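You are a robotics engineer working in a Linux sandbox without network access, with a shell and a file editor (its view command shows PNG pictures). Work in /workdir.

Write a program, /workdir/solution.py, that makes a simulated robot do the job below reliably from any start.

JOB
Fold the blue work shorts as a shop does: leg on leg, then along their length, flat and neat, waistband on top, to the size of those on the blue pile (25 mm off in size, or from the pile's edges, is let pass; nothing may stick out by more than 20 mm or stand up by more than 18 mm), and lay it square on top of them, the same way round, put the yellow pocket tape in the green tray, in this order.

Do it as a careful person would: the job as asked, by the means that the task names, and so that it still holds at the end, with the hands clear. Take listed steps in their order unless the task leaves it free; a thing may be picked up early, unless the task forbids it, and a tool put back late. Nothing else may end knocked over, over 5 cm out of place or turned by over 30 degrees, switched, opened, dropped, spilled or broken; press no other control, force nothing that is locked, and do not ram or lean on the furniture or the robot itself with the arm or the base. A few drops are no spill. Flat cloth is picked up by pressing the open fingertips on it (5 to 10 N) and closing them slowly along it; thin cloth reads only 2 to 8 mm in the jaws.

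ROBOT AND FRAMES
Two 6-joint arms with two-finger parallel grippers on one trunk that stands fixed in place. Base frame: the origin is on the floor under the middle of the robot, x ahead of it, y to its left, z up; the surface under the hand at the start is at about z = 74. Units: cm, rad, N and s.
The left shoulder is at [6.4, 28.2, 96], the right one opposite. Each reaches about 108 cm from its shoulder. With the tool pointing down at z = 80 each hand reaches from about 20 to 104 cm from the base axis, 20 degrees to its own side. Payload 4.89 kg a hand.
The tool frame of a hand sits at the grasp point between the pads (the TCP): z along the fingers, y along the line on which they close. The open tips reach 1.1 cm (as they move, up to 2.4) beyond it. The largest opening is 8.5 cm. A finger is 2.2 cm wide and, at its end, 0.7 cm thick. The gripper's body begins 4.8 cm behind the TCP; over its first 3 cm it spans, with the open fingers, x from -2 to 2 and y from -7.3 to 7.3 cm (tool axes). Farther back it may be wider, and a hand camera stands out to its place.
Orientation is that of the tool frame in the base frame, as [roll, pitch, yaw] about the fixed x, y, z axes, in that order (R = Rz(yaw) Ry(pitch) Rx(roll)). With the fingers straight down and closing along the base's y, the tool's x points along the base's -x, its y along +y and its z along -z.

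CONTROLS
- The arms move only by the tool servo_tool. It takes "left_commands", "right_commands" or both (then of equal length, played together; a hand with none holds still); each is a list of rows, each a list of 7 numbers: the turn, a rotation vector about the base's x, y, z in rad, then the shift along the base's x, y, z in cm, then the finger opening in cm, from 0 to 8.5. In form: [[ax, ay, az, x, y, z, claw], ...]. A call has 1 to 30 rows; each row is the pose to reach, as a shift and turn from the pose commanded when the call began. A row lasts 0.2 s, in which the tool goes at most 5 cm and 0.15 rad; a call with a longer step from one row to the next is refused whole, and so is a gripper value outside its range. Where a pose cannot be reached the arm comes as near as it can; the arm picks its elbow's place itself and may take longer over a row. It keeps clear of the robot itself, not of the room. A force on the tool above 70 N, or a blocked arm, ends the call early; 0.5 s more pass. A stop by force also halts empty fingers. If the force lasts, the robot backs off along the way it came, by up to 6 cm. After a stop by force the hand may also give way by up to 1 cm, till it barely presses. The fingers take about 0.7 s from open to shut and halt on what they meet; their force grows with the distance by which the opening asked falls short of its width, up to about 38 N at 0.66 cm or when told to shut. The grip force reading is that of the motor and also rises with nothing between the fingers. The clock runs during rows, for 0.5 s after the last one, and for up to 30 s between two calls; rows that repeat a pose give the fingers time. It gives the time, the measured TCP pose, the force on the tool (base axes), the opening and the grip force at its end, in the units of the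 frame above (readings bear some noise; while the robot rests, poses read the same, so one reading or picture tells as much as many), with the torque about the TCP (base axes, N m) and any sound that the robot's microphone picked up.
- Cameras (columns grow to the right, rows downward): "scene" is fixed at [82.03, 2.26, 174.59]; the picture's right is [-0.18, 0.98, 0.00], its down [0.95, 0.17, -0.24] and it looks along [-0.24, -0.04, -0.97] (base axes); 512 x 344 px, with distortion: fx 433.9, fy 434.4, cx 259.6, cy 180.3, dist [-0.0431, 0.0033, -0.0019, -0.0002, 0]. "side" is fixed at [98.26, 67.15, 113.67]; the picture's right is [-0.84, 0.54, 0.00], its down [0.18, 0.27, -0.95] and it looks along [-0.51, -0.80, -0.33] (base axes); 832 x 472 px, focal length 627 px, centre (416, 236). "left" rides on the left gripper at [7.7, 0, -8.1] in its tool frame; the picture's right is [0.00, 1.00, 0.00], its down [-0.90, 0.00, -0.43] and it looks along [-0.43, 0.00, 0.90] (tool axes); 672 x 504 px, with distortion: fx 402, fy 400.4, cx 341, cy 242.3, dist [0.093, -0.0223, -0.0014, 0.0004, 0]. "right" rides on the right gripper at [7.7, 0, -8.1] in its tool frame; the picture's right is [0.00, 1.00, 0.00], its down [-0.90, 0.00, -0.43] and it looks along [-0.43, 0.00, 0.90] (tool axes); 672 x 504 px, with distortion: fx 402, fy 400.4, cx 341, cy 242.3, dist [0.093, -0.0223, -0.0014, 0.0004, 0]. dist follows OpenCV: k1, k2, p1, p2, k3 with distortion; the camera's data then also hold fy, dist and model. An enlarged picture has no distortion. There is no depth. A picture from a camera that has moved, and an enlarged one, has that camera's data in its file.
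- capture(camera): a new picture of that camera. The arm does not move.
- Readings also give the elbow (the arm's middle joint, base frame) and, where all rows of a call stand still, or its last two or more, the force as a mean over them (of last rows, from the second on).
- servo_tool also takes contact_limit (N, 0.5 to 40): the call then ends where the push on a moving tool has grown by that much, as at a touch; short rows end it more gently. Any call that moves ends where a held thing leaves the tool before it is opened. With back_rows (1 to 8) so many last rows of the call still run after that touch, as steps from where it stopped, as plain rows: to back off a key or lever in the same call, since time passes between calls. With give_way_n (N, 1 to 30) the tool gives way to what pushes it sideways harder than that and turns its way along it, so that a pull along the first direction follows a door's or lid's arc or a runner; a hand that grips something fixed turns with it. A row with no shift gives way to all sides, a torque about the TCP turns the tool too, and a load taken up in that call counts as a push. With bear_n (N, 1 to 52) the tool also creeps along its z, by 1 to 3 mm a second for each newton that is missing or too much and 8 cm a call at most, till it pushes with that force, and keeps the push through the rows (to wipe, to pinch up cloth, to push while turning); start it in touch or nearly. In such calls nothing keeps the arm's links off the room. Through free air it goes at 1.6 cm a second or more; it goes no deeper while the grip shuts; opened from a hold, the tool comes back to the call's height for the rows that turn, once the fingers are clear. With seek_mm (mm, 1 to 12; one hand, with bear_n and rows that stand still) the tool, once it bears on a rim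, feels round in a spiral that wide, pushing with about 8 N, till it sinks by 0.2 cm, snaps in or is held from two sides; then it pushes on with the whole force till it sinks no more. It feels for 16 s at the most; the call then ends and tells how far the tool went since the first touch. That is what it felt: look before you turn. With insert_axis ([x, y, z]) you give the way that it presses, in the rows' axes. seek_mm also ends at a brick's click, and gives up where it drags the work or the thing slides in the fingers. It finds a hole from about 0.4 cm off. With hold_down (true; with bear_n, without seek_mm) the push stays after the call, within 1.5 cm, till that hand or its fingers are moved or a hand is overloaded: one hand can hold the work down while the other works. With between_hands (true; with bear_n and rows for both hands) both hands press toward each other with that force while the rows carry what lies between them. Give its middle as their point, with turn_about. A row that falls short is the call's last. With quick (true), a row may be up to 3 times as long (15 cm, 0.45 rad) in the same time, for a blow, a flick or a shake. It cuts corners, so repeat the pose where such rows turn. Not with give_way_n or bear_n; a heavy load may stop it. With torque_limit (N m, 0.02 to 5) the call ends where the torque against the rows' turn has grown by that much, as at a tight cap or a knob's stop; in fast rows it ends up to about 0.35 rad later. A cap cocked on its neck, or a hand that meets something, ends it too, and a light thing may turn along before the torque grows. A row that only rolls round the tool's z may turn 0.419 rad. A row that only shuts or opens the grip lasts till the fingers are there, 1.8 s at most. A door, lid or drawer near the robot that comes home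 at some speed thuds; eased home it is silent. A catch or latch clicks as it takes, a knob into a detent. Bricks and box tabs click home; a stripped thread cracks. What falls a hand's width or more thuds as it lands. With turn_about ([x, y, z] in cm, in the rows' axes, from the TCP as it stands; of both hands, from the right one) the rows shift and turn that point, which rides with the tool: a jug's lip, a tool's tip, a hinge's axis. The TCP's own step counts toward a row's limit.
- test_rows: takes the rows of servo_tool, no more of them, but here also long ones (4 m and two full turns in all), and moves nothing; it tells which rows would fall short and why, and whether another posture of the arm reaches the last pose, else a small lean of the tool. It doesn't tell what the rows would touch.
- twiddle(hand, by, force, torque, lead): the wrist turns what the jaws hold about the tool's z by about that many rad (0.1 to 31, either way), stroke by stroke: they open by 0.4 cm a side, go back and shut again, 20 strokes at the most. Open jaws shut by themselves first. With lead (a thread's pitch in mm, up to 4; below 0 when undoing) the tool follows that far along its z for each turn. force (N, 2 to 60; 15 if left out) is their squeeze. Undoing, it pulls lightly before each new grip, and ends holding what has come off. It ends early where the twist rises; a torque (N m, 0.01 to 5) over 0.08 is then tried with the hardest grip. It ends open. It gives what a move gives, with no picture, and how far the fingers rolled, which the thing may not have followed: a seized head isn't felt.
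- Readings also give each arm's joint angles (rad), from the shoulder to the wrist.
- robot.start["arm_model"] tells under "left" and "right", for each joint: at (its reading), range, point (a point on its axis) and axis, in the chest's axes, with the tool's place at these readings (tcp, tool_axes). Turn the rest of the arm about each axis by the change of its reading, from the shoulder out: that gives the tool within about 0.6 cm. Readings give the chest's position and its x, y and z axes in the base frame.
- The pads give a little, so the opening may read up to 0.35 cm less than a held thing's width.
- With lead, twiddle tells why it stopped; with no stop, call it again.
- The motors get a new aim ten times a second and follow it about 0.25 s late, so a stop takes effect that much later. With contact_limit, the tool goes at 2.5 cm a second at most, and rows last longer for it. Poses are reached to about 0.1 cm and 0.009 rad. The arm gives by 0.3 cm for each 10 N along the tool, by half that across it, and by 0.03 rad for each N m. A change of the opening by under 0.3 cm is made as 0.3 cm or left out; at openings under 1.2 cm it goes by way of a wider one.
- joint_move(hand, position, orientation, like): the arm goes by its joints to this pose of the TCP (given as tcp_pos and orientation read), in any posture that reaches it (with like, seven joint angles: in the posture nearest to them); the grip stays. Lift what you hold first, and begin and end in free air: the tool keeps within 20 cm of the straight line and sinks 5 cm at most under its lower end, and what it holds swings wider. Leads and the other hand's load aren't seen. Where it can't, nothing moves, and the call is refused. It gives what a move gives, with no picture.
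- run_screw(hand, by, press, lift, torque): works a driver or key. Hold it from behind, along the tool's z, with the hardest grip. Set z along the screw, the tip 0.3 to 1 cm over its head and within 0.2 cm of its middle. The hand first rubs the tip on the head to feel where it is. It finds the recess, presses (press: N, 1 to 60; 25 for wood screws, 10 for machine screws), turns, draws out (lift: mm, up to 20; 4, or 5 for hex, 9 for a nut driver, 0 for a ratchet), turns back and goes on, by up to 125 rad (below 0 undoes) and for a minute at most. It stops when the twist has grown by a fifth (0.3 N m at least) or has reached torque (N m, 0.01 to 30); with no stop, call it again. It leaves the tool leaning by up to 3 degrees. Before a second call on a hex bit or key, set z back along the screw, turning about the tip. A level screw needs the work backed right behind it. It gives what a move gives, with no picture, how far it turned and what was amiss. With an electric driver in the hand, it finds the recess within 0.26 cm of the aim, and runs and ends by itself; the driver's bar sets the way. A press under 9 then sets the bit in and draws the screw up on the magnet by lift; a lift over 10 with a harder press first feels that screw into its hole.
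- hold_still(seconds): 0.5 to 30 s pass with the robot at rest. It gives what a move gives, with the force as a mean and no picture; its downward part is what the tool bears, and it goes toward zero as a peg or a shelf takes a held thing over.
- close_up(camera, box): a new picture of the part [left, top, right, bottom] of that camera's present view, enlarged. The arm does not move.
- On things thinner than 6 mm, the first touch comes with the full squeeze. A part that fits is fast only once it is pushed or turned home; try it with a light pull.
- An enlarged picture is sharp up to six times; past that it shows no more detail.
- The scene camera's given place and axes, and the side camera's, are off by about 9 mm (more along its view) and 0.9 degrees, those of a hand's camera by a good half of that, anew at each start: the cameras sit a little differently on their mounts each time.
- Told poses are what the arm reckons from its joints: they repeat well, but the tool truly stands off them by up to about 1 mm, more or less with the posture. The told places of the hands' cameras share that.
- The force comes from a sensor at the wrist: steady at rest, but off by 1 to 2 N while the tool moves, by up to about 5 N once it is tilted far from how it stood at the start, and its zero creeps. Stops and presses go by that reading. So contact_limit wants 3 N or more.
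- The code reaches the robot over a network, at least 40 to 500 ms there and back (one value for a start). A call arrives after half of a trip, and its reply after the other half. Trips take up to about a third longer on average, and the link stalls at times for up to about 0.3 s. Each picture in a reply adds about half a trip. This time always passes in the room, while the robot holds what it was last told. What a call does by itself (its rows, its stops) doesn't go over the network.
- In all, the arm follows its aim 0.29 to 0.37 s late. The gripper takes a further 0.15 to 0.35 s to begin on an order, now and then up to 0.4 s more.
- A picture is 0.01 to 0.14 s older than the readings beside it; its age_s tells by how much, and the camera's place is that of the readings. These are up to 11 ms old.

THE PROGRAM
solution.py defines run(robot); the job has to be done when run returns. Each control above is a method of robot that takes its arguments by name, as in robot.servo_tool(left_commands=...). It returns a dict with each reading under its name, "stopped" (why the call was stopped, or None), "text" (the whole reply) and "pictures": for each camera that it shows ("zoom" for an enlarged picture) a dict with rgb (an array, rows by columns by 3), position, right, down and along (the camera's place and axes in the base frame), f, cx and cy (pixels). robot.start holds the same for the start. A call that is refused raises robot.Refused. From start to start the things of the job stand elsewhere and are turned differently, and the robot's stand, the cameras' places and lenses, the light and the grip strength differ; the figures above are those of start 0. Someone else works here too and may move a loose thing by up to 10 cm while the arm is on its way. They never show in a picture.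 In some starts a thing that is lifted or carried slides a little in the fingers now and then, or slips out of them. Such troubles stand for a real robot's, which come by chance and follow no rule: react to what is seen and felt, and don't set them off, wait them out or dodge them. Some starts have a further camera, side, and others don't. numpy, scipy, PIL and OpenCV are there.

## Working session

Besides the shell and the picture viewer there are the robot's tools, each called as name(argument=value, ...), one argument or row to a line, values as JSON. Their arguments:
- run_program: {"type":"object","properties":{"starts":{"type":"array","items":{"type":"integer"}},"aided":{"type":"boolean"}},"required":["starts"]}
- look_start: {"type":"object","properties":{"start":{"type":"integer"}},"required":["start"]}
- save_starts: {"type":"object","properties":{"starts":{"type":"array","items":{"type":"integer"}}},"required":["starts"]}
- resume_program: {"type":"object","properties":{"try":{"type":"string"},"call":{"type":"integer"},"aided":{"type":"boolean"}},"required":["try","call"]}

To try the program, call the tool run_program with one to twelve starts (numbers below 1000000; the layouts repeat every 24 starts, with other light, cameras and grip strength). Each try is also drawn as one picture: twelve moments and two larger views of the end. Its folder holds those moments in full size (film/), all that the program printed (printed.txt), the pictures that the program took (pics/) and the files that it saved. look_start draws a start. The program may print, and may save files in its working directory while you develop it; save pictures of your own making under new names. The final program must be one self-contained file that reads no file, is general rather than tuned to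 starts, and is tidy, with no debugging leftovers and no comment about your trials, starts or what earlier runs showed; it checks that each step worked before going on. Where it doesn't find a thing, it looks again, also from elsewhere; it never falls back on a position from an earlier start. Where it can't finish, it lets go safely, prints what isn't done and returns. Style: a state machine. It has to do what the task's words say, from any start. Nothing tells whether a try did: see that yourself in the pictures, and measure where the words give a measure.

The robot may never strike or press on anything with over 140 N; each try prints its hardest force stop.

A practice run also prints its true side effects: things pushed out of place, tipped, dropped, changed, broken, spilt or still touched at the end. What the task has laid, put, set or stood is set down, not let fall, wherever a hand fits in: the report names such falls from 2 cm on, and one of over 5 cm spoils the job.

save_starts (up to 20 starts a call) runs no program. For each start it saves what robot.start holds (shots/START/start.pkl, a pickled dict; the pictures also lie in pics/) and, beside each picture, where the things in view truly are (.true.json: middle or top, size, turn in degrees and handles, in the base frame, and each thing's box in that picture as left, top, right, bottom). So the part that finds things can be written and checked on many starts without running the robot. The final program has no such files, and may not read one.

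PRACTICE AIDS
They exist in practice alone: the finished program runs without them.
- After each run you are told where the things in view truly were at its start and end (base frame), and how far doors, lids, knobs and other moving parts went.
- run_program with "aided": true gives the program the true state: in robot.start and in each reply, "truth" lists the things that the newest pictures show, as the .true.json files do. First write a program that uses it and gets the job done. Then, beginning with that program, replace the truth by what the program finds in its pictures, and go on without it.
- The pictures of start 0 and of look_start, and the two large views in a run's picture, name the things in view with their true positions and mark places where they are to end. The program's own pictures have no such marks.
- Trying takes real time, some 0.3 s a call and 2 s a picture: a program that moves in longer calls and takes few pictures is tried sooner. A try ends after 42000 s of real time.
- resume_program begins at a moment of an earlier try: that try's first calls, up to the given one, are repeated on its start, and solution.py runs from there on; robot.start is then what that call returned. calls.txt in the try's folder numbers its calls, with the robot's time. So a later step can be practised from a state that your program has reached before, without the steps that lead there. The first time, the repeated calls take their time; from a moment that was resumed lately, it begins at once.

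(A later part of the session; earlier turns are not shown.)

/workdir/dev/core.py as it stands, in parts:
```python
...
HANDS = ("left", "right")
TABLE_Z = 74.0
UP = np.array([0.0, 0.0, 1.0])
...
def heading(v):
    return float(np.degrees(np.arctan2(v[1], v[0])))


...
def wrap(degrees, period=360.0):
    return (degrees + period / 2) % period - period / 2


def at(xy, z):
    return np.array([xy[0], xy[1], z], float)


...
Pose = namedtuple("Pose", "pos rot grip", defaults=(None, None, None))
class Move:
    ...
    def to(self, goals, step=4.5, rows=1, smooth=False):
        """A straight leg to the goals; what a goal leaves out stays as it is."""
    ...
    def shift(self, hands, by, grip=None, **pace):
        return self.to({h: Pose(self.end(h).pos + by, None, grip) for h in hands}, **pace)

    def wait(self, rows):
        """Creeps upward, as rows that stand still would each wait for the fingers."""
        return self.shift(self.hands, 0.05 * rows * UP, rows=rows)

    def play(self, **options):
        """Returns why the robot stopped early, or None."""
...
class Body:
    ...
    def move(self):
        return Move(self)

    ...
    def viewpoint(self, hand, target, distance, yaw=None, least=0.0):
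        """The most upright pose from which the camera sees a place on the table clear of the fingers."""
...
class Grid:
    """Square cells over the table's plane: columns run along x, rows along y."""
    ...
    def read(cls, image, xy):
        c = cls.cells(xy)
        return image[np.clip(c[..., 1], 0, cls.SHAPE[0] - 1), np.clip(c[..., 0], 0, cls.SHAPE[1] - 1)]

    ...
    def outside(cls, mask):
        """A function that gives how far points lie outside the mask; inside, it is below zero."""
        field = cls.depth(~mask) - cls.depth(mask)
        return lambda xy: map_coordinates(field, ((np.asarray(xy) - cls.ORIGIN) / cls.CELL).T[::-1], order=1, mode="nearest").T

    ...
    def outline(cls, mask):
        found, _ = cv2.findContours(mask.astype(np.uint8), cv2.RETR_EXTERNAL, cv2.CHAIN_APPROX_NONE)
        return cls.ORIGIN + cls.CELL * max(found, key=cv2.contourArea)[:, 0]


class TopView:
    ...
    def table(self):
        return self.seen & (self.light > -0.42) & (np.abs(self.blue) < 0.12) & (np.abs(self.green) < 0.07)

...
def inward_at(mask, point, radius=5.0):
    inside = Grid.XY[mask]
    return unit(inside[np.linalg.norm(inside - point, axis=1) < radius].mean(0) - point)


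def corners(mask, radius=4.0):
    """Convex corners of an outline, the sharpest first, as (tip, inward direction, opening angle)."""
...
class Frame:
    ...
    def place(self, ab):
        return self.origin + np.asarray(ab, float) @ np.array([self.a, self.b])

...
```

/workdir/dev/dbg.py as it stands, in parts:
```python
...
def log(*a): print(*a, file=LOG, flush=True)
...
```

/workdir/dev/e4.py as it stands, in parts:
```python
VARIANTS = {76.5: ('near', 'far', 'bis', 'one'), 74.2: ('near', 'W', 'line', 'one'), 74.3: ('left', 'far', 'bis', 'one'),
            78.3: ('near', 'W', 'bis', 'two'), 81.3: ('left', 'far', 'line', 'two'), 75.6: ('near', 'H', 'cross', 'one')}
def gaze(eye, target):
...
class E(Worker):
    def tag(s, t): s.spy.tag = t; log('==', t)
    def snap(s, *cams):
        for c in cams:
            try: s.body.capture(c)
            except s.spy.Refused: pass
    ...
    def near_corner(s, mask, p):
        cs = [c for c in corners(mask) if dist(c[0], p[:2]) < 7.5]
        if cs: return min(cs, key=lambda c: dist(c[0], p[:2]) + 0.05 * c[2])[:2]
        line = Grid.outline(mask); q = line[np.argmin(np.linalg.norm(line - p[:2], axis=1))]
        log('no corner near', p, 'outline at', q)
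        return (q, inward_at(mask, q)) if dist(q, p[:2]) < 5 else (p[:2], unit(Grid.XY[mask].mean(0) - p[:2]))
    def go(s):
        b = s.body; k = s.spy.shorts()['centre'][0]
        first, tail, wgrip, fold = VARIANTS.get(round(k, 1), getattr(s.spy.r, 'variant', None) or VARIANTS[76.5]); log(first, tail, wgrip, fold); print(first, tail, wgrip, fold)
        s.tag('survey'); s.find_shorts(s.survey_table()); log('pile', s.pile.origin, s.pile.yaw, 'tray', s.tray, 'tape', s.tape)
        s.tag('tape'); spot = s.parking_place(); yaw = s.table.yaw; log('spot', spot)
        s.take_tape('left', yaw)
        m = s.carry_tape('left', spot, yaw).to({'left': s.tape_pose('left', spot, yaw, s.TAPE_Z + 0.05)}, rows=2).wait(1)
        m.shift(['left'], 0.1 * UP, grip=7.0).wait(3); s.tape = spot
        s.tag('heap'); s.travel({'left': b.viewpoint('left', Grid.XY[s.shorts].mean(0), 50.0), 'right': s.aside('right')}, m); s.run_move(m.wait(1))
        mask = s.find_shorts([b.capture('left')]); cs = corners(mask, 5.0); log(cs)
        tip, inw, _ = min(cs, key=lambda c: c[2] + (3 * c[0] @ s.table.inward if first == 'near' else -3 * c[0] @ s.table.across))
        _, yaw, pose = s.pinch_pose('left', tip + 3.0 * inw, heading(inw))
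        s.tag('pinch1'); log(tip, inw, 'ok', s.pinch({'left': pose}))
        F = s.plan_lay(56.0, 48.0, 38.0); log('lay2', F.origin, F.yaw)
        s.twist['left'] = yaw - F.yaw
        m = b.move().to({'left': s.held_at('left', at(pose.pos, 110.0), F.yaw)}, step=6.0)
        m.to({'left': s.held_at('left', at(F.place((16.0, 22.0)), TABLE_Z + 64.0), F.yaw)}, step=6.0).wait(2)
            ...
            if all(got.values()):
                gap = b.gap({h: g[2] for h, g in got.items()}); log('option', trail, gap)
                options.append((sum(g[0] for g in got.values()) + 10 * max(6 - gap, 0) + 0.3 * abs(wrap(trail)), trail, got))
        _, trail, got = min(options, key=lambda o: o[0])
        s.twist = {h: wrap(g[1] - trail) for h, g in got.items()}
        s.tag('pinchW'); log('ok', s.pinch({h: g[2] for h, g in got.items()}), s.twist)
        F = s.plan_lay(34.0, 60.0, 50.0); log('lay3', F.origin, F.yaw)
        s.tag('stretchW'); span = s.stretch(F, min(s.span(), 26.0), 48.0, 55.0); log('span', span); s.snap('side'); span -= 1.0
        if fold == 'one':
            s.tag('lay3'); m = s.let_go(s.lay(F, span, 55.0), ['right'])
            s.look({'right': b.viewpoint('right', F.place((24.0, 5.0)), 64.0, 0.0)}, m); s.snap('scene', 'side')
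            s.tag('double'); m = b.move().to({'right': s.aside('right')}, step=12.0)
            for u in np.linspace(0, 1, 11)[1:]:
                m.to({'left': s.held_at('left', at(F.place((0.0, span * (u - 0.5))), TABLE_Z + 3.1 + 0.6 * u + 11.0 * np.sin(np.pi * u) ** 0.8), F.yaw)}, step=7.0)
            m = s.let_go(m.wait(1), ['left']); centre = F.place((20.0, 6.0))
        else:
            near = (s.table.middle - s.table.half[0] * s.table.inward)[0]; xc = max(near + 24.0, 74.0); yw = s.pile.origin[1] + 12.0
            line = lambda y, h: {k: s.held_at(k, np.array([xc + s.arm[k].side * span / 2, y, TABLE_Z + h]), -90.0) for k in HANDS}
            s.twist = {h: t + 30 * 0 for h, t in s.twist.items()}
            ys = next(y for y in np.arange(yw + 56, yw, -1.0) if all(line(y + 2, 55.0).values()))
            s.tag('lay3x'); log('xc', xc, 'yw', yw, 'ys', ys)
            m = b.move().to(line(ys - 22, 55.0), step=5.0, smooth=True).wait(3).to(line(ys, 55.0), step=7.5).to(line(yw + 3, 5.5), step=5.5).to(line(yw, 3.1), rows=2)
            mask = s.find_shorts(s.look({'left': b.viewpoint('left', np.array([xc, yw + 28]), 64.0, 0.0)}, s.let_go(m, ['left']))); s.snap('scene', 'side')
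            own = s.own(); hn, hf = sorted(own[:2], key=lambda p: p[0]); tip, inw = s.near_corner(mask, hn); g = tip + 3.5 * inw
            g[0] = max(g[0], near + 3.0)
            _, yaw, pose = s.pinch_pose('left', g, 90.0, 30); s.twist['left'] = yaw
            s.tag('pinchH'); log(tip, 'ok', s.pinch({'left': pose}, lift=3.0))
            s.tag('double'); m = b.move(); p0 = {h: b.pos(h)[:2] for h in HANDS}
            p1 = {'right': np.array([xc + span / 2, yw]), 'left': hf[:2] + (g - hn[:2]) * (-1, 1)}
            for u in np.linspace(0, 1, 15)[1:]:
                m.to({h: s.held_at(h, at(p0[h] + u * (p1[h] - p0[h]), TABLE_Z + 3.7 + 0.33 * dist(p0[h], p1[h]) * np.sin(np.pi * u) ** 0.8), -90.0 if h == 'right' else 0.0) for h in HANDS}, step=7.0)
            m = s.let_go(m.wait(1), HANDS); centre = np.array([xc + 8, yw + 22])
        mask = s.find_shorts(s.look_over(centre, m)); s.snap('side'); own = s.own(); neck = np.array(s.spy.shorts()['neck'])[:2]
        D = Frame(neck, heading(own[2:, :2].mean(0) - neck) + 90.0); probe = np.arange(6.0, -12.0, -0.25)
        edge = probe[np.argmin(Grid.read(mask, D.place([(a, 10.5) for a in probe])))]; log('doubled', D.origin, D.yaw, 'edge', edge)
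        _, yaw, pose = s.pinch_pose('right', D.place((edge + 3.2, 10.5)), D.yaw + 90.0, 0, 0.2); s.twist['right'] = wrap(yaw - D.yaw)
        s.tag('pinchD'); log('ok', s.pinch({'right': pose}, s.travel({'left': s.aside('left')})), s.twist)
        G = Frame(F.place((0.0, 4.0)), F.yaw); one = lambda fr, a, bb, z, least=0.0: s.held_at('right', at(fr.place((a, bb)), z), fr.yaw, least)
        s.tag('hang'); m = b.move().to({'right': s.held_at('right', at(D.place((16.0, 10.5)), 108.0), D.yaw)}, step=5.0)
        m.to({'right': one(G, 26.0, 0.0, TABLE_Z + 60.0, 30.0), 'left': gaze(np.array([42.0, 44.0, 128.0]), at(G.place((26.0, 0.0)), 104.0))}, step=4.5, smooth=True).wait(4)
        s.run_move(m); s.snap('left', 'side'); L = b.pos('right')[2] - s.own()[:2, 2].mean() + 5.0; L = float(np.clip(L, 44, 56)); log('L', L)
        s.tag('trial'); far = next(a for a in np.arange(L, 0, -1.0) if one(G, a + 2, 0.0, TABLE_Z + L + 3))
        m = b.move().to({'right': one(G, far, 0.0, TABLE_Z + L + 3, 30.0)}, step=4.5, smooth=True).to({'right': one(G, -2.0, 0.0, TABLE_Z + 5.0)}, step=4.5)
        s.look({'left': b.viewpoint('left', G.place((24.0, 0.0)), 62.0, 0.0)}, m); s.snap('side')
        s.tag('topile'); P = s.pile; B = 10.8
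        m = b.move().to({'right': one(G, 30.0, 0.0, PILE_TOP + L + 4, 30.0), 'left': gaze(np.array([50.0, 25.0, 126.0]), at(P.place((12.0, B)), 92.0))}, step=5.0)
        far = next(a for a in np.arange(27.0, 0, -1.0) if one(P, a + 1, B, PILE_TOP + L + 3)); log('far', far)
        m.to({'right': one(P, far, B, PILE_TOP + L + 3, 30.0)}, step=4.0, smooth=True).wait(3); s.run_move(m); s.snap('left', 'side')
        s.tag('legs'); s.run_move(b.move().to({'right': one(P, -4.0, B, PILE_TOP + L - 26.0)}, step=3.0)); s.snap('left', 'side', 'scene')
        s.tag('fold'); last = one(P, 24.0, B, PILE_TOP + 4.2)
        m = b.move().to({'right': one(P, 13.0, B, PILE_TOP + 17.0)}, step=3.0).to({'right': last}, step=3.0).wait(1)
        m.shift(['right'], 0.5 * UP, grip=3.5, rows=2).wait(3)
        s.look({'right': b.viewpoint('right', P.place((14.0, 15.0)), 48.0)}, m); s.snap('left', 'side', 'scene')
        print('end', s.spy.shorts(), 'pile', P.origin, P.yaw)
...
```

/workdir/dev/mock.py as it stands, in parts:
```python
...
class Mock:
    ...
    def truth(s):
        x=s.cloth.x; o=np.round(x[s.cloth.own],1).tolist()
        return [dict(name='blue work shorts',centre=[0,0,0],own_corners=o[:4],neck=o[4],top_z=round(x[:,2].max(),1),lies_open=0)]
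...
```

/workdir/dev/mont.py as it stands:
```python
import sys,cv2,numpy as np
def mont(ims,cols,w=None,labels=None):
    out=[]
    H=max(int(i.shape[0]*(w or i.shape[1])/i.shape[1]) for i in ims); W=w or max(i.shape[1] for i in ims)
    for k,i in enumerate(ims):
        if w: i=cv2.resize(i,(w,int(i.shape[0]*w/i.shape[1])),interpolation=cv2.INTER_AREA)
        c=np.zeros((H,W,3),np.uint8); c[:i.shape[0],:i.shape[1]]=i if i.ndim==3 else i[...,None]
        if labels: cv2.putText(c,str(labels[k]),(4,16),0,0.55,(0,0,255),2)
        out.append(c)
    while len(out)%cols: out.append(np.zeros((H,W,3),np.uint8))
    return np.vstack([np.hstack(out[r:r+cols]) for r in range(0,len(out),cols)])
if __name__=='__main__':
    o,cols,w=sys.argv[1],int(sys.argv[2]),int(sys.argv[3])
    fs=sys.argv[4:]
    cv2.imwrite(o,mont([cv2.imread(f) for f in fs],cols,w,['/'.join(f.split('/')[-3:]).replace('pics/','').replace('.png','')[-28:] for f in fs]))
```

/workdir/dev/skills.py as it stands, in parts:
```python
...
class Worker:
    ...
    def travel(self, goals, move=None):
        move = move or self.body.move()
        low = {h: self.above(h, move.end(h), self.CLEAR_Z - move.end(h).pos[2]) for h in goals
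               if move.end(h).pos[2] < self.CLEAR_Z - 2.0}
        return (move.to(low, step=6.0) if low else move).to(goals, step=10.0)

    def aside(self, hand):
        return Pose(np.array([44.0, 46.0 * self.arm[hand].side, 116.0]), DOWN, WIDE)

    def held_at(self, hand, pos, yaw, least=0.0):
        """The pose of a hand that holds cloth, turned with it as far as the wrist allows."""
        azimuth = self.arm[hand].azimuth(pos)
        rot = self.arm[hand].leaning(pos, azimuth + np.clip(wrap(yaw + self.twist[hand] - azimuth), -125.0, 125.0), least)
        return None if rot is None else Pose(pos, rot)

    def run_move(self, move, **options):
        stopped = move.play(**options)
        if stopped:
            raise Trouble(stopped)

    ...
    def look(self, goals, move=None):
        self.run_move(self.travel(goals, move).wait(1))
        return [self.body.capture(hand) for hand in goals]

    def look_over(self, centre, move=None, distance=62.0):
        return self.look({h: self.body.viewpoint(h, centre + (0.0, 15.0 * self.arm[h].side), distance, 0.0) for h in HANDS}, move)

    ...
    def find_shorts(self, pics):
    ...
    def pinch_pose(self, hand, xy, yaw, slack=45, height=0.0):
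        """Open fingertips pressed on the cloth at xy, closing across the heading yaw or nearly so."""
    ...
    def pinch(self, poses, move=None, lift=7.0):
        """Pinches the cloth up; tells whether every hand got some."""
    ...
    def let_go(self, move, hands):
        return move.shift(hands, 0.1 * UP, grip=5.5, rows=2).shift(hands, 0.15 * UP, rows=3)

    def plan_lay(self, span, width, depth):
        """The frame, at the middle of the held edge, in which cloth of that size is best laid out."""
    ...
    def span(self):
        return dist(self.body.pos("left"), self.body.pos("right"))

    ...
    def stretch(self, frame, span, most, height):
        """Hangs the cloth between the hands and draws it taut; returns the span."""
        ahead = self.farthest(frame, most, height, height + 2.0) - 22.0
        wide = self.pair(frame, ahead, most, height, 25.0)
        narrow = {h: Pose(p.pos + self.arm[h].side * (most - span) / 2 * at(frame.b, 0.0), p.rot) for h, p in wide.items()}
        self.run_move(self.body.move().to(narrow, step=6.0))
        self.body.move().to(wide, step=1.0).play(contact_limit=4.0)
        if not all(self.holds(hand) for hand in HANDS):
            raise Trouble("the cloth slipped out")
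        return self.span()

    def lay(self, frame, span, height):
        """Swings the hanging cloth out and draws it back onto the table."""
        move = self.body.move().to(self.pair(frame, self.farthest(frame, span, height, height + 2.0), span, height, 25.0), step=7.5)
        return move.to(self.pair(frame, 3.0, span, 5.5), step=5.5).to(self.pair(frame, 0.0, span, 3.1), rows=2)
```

View /tmp/mock/3/film.png

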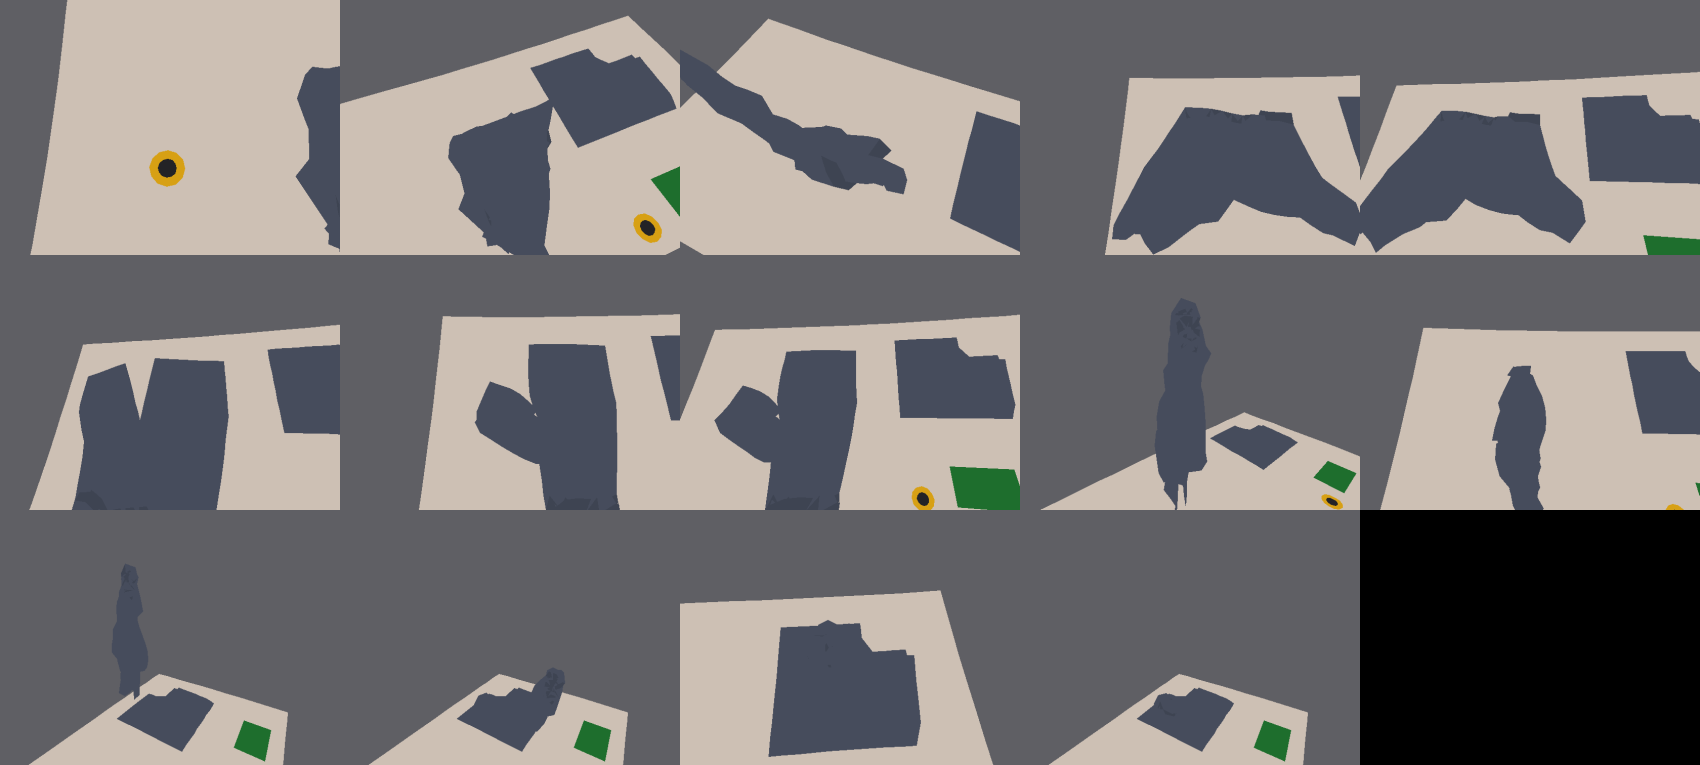

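```bash
cd /workdir/dev; python3 mock.py 15 near,W,line,one | cut -c1-420| grep -v ^end; python3 mock.py 16 left,far,bis,one| cut -c1-420| grep -v ^end; python3 mock.py 12 near,W,bis,two| cut -c1-420| grep -v ^end; python3 mock.py 13 left,far,line,two| cut -c1-420| grep -v ^end; python3 mock.py 19 near,H,cross,one| cut -c1-420| grep -v ^end
```

```text
near W line one
start 15 t 121 warnings 6 ['call 28 row 8 right unreachable [ 77.   5. 129.]', 'call 29 row 0 right unreachable [ 77.   4. 129.]', 'call 46 row 5 gap -2.1', 'call 46 row 6 gap -3.4', 'call 46 row 7 gap -2.8', 'call 46 row 8 gap -0.1']
left far bis one
start 16 t 124 warnings 59 ['call 28 row 3 gap -1.2', 'call 28 row 14 gap -5.2', 'call 29 row 4 gap -6.7', 'call 32 row 2 gap -3.3', 'call 32 row 13 gap -6.2', 'call 32 row 24 gap -0.9']
near W bis two
start 12 t 137 warnings 22 ['call 29 row 7 right unreachable [ 79.   0. 129.]', 'call 32 row 12 gap -2.3', 'call 32 row 16 gap -1.5', 'call 32 row 20 gap -0.9', 'call 32 row 24 gap -1.4', 'call 49 row 7 gap -1.3']
left far line two
start 13 t 138 warnings 86 ['call 27 row 5 gap -0.2', 'call 28 row 1 gap -0.5', 'call 31 row 5 right unreachable [ 74.   8. 129.]', 'call 31 row 19 gap -2.3', 'call 37 row 10 gap -5.3', 'call 49 row 8 gap -0.5']
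near H cross one
start 19 t 126 warnings 5 ['call 29 row 8 right unreachable [ 79.   0. 129.]', 'call 48 row 4 gap -0.6', 'call 48 row 5 gap -2.2', 'call 48 row 6 gap -2.5', 'call 48 row 7 gap -1.0']
```

```bash
cd /workdir/dev; grep -E "span|option|^ok|lay3|xc" /tmp/mock/16/log.txt /tmp/mock/13/log.txt /tmp/mock/12/log.txt | cut -c1-200; grep -E "^  #(27|28|29|31|32|36|37) " /tmp/mock/16/log.txt /tmp/mock/13/log.txt /tmp/mock/12/log.txt| cut -c1-200
```

```text
/tmp/mock/16/log.txt:span 41.1502
/tmp/mock/16/log.txt:option 9.92624550665171 -5.203480873090506
/tmp/mock/16/log.txt:option -170.0737544933483 -7.307518822442744
/tmp/mock/16/log.txt:ok True {'left': np.float64(-3.5024732027553114), 'right': np.float64(2.8537012621757185)}
/tmp/mock/16/log.txt:lay3 [57. 12.] 0.0
/tmp/mock/16/log.txt:span 12.4848
/tmp/mock/16/log.txt:== lay3
/tmp/mock/16/log.txt:  #33 capture right lay3
/tmp/mock/16/log.txt:  #34 capture scene lay3
/tmp/mock/16/log.txt:  #35 capture side lay3
/tmp/mock/16/log.txt:ok True {'left': np.float64(-3.5024732027553114), 'right': np.float64(90.0)}
/tmp/mock/13/log.txt:span 39.025800000000004
/tmp/mock/13/log.txt:option 8.246320814468532 -0.5048347968036015
/tmp/mock/13/log.txt:option -171.75367918553147 -4.367323181864977
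/tmp/mock/13/log.txt:ok True {'left': np.float64(0.0), 'right': np.float64(0.0)}
/tmp/mock/13/log.txt:lay3 [53. 14.] 0.0
/tmp/mock/13/log.txt:span 19.3696
/tmp/mock/13/log.txt:== lay3x
/tmp/mock/13/log.txt:xc 74.0 yw -5.795769274109269 ys 39.20423072589073
/tmp/mock/13/log.txt:  #33 capture left lay3x
/tmp/mock/13/log.txt:  #34 capture scene lay3x
/tmp/mock/13/log.txt:  #35 capture side lay3x
/tmp/mock/13/log.txt:ok False {'left': np.float64(89.99999999999999), 'right': np.float64(90.0)}
/tmp/mock/12/log.txt:span 58.37330000000001
/tmp/mock/12/log.txt:option -4.356975005846294 6.057642145941125
/tmp/mock/12/log.txt:ok True {'left': np.float64(28.91120302734879), 'right': np.float64(-14.517146183265396)}
/tmp/mock/12/log.txt:lay3 [51. 12.] 0.0
/tmp/mock/12/log.txt:span 35.0058
/tmp/mock/12/log.txt:== lay3x
/tmp/mock/12/log.txt:xc 74.0 yw -5.844654848910938 ys 44.155345151089065
/tmp/mock/12/log.txt:  #34 capture left lay3x
/tmp/mock/12/log.txt:  #35 capture scene lay3x
/tmp/mock/12/log.txt:  #36 capture side lay3x
/tmp/mock/12/log.txt:ok True {'left': np.float64(90.0), 'right': np.float64(-90.0)}
/tmp/mock/16/log.txt:  #27 capture side lay2
/tmp/mock/16/log.txt:  #28 rows 21 wall 2 t 62.3  L [79.3 29.4 83.4] F[0 0 0] o2.40 R [80.7 19.  83.5] F[0 0 0] o0.96
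/tmp/mock/16/log.txt:  #29 rows 8 wall 2 t 65.0  L [ 79.   17.3 129. ] F[0 0 0] o2.40 R [ 79.    6.7 129. ] F[0 0 0] o0.96
/tmp/mock/16/log.txt:  #31 capture side stretchW
/tmp/mock/16/log.txt:  #32 rows 29 wall 3 t 73.7  L [57.  17.7 77.2] F[0 0 0] o2.40 R [ 65.9  -2.2 125.5] F[0 0 0] o8.50
/tmp/mock/16/log.txt:  #36 rows 29 wall 3 t 81.7  L [ 71.4  22.2 126.1] F[0 0 0] o8.50 R [ 68.2 -12.8 125.6] F[0 0 0] o8.50
/tmp/mock/16/log.txt:  #37 capture left double
/tmp/mock/13/log.txt:  #27 rows 21 wall 2 t 60.2  L [73.8 34.4 83.4] F[0 0 0] o2.40 R [76.2 17.1 83.4] F[0 0 0] o0.48
/tmp/mock/13/log.txt:  #28 rows 8 wall 2 t 62.9  L [ 78.   22.7 129. ] F[0 0 0] o2.40 R [ 78.    5.3 129. ] F[0 0 0] o0.48
/tmp/mock/13/log.txt:  #29 rows 16 wall 2 t 64.4 the force on the tool changed by as much as was asked L [ 78.   23.7 129. ] F[0 0 0] o2.40 R [ 78.    4.3 129. ] F[0 0 0] o0.48
/tmp/mock/13/log.txt:  #31 rows 30 wall 3 t 71.8  L [ 83.2  14.7 100.1] F[0 0 0] o2.40 R [ 64.8  14.7 100.1] F[0 0 0] o0.48
/tmp/mock/13/log.txt:  #32 rows 21 wall 3 t 77.1  L [ 67.9  23.3 128.1] F[0 0 0] o8.50 R [64.8 -5.8 77.2] F[0 0 0] o0.48
/tmp/mock/13/log.txt:  #36 rows 21 wall 3 t 83.5  L [70.8 38.3 79.4] F[0 0 0] o0.48
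/tmp/mock/13/log.txt:  #37 rows 29 wall 3 t 90.4  L [ 72.7  30.7 125.6] F[0 0 0] o8.50 R [ 70.3  -5.1 124.7] F[0 0 0] o8.50
/tmp/mock/12/log.txt:  #27 capture side lay2
/tmp/mock/12/log.txt:  #28 rows 21 wall 2 t 60.3  L [93.  28.5 83.4] F[0 0 0] o0.48 R [89.9  4.8 83.5] F[0 0 0] o0.48
/tmp/mock/12/log.txt:  #29 rows 8 wall 2 t 63.0  L [ 79.   23.9 129. ] F[0 0 0] o0.48 R [ 79.    0.1 129. ] F[0 0 0] o0.48
/tmp/mock/12/log.txt:  #31 capture side stretchW
/tmp/mock/12/log.txt:  #32 rows 30 wall 3 t 73.8  L [ 91.   18.8 102.3] F[0 0 0] o0.48 R [ 57.   18.8 102.3] F[0 0 0] o0.48
/tmp/mock/12/log.txt:  #36 capture side lay3x
/tmp/mock/12/log.txt:  #37 rows 21 wall 3 t 85.7  L [54.8 33.2 79.4] F[0 0 0] o0.96
```

```bash
cd /workdir/dev; python3 - <<'EOF'
s=open('skills.py').read()
s=s.replace('''        wide = self.pair(frame, ahead, most, height, 25.0)
        narrow = {h: Pose(p.pos + self.arm[h].side * (most - span) / 2 * at(frame.b, 0.0), p.rot) for h, p in wide.items()}
        self.run_move(self.body.move().to(narrow, step=6.0))
        self.body.move().to(wide, step=1.0).play(contact_limit=4.0)
''','''        self.run_move(self.body.move().to(self.pair(frame, ahead, span, height, 25.0), step=6.0))
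        self.body.move().to(self.pair(frame, ahead, most, height, 25.0), step=1.0).play(contact_limit=4.0)
''')
open('skills.py','w').write(s)
s=open('e4.py').read()
a=s.index("        s.tag('heap');");b=s.index("        if fold == 'one':")
new='''        s.tag('heap'); mask = s.find_shorts(s.look({'left': b.viewpoint('left', Grid.XY[s.shorts].mean(0) - (2, 0), 52.0), 'right': s.aside('right')}, m)[:1])
        cs = corners(mask, 5.0); log(cs)
        tip, inw, _ = min(cs, key=lambda c: c[2] + (3 * c[0] @ s.table.inward if first == 'near' else -3 * c[0] @ s.table.across))
        for attempt in range(3):
            if tip is not None:
                _, yaw, pose = s.pinch_pose('left', tip + 3.0 * inw, heading(inw))
                s.tag('pinch1'); ok = s.pinch({'left': pose}, s.travel({'right': s.aside('right')}) if attempt else None); log(tip, inw, 'ok', ok)
                F = s.plan_lay(56.0, 48.0, 38.0); log('lay2', F.origin, F.yaw)
                s.twist['left'] = yaw - F.yaw
                m = b.move().to({'left': s.held_at('left', at(pose.pos, 110.0), F.yaw)}, step=6.0)
                m.to({'left': s.held_at('left', at(F.place((16.0, 22.0)), TABLE_Z + 64.0), F.yaw)}, step=6.0).wait(2)
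                s.twist['left'] = 0.0
                s.tag('tail'); end = F.place((16.0, -25.0))
                m.to({'left': s.held_at('left', at(end, TABLE_Z + 27.0), F.yaw)}, step=5.0)
                pic, = s.look({'right': b.viewpoint('right', F.place((16.0, 10.0)), 48.0)}, m); s.snap('side')
                mask = s.find_shorts([pic]); line = Grid.outline(mask); line = line[(line - end) @ F.b > 8.0]
                tip = line[np.argmax(np.linalg.norm(line - end, axis=1))]; inw = inward_at(mask, tip); own = s.own(); log('far tip', tip)
                if tail != 'far' and not attempt:
                    cand = own[2:] if tail == 'W' else own[:2]; c = cand[np.argmax((cand[:, :2] - end) @ F.b)]
                    if c[2] < 80 and abs(Grid.outside(mask)(c[None, :2])[0]) < 4.5: tip, inw = s.near_corner(mask, c)
                for depth in (3.0, 5.0):
                    _, yaw, pose = s.pinch_pose('right', tip + depth * inw, heading(inw)); s.twist['right'] = yaw - F.yaw
                    s.tag('pinch2'); ok = s.pinch({'right': pose}); log(tip, inw, 'ok', ok)
                    if ok: break
                s.tag('stretch2'); span = s.stretch(F, s.span(), 68.0, 42.0); log('span', span); s.snap('side')
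                s.tag('lay2'); m = s.let_go(s.lay(F, span - 1.5, 42.0), HANDS)
                mask = s.find_shorts(s.look_over(F.place((14.0, 0.0)), m)); s.snap('side')
            own = s.own(); cs = [s.near_corner(mask, p) for p in own[2:]]; log('W', cs); options = []
            for pair in (cs, cs[::-1]):
                trail = heading(pair[0][0] - pair[1][0]) - 90.0
                got = {h: s.pinch_pose(h, c[0] + (3.0 if wgrip == 'bis' else 3.8) * c[1], {'bis': heading(c[1]), 'line': trail, 'cross': trail + 90}[wgrip], 30) for h, c in zip(HANDS, pair)}
                if all(got.values()):
                    gap = b.gap({h: g[2] for h, g in got.items()}); log('option', trail, gap)
                    if gap > -1: options.append((sum(g[0] for g in got.values()) + 10 * max(6 - gap, 0) + 0.3 * abs(wrap(trail)), trail, got))
            if not options:
                tip, inw = min(cs, key=lambda c: Grid.outside(mask)(c[0][None])[0] ** 2); continue
            _, trail, got = min(options, key=lambda o: o[0])
            s.twist = {h: wrap(g[1] - trail) for h, g in got.items()}
            s.tag('pinchW'); ok = s.pinch({h: g[2] for h, g in got.items()}); log('ok', ok, s.twist); tip = None
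            F = s.plan_lay(34.0, 60.0, 50.0); log('lay3', F.origin, F.yaw)
            if not ok:
                m = s.let_go(b.move().shift(HANDS, -6 * UP, rows=3), HANDS); mask = s.find_shorts(s.look_over(Grid.XY[mask].mean(0) - (4, 0), m)); continue
            s.tag('stretchW'); span = s.stretch(F, min(s.span(), 26.0), 48.0, 55.0); log('span', span); s.snap('side'); span -= 1.0
            if 26 < span < 42: break
            mask = s.find_shorts(s.look_over(F.place((18.0, 0.0)), s.let_go(s.lay(F, span, 50.0), HANDS)))
        else: return
'''
s=s[:a]+new+s[b:]
s=s.replace("b.viewpoint('right', F.place((24.0, 5.0)), 64.0, 0.0)","b.viewpoint('right', F.place((17.0, 5.0)), 68.0, 0.0)").replace("centre = F.place((20.0, 6.0))","centre = F.place((13.0, 6.0))")
s=s.replace("b.viewpoint('left', G.place((24.0, 0.0)), 62.0, 0.0)","b.viewpoint('left', G.place((18.0, -4.0)), 66.0, 0.0)").replace("np.array([50.0, 25.0, 126.0])","np.array([46.0, 36.0, 126.0])")
s=s.replace("TABLE_Z + h]), -90.0) for k in HANDS}","TABLE_Z + h]), -90.0, 30.0 if k == 'right' else 0.0) for k in HANDS}").replace("np.array([xc, yw + 28]), 64.0","np.array([xc - 5, yw + 28]), 70.0").replace("centre = np.array([xc + 8, yw + 22])","centre = np.array([xc + 6, yw + 22])")
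s=s.replace("81.3: ('left', 'far', 'line', 'two')","81.3: ('near', 'far', 'line', 'two')")
open('e4.py','w').write(s)
EOF
cat core.py skills.py dbg.py e4.py > ../solution.py
for a in "3 near,far,bis,one" "15 near,W,line,one" "16 left,far,bis,one" "12 near,W,bis,two" "13 near,far,line,two" "19 near,H,cross,one"; do python3 mock.py $a | cut -c1-420| grep -v ^end; done; for n in 3 15 16 12 13 19; do python3 -c "
from t2 import truth; print($n, truth($n)['blue work shorts']['centre'])"; done
```

```text
near far bis one
start 3 t 125 warnings 0 []
near W line one
start 15 t 123 warnings 0 []
left far bis one
start 16 t 128 warnings 0 []
near W bis two
Traceback (most recent call last):
  File "/workdir/solution.py", line 846, in run
    try: e.go()
         ~~~~^^
  File "/workdir/solution.py", line 825, in go
    _, yaw, pose = s.pinch_pose('right', D.place((edge + 3.2, 10.5)), D.yaw + 90.0, 0, 0.2); s.twist['right'] = wrap(yaw - D.yaw)
    ^^^^^^^^^^^^
TypeError: cannot unpack non-iterable NoneType object

start 12 t 97 warnings 38 ['call 33 row 22 gap -1.7', 'call 38 row 11 gap -3.3', 'call 38 row 18 gap -3.2', 'call 39 row 2 gap -4.3', 'call 39 row 7 overstretch 19.7', 'call 39 row 14 overstretch 39.1']
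near far line two
start 13 t 140 warnings 9 ['call 32 row 10 gap -0.1', 'call 32 row 11 gap -0.9', 'call 32 row 12 gap -0.7', 'call 32 row 13 gap -0.1', 'call 32 row 20 gap -0.4', 'call 32 row 21 gap -1.9']
near H cross one
start 19 t 127 warnings 0 []
3 [76.5, -0.6, 76.6]
15 [74.2, 2.3, 76.6]
16 [74.3, 0.9, 76.6]
12 [78.3, 5.8, 76.6]
13 [81.3, 4.2, 76.6]
19 [75.6, 7.8, 76.6]
```

```bash
cd /workdir/dev; python3 mont.py m1.png 1 1500 /tmp/mock/12/film.png /tmp/mock/13/film.png; grep -A12 "== lay3x" /tmp/mock/12/log.txt | cut -c1-190
```

```text
== lay3x
xc 74.0 yw -5.844654848910938 ys 43.155345151089065
  #33 rows 30 wall 3 t 73.9  L [ 90.5  18.4 102.3] F[0 0 0] o0.48 R [ 57.5  18.4 102.3] F[0 0 0] o1.44
       own [[89.8, 43.0, 74.3], [59.9, 16.1, 95.0], [58.4, 19.2, 101.1], [91.0, 18.8, 95.1]] neck [75.1, 16.8, 97.9] top 101.1 open 0
  #34 rows 23 wall 3 t 79.6  L [ 61.7  23.4 134. ] F[0 0 0] o8.50 R [57.5 -5.8 77.1] F[0 0 0] o1.44
       own [[90.1, 38.9, 74.3], [61.3, -1.6, 74.4], [58.3, -5.5, 75.6], [87.9, -1.5, 74.3]] neck [75.0, -7.3, 74.3] top 78.3 open 0
  #35 capture left lay3x
  #36 capture scene lay3x
  #37 capture side lay3x
== pinchH
  #38 rows 21 wall 3 t 85.9  L [58.8 -0.4 79.4] F[0 0 0] o1.92
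       own [[90.1, 38.9, 74.3], [60.0, -1.0, 74.5], [58.5, -4.1, 76.1], [87.9, -1.5, 74.3]] neck [74.9, -7.4, 74.3] top 78.5 open 0
[55.5 -1.5] ok True
```

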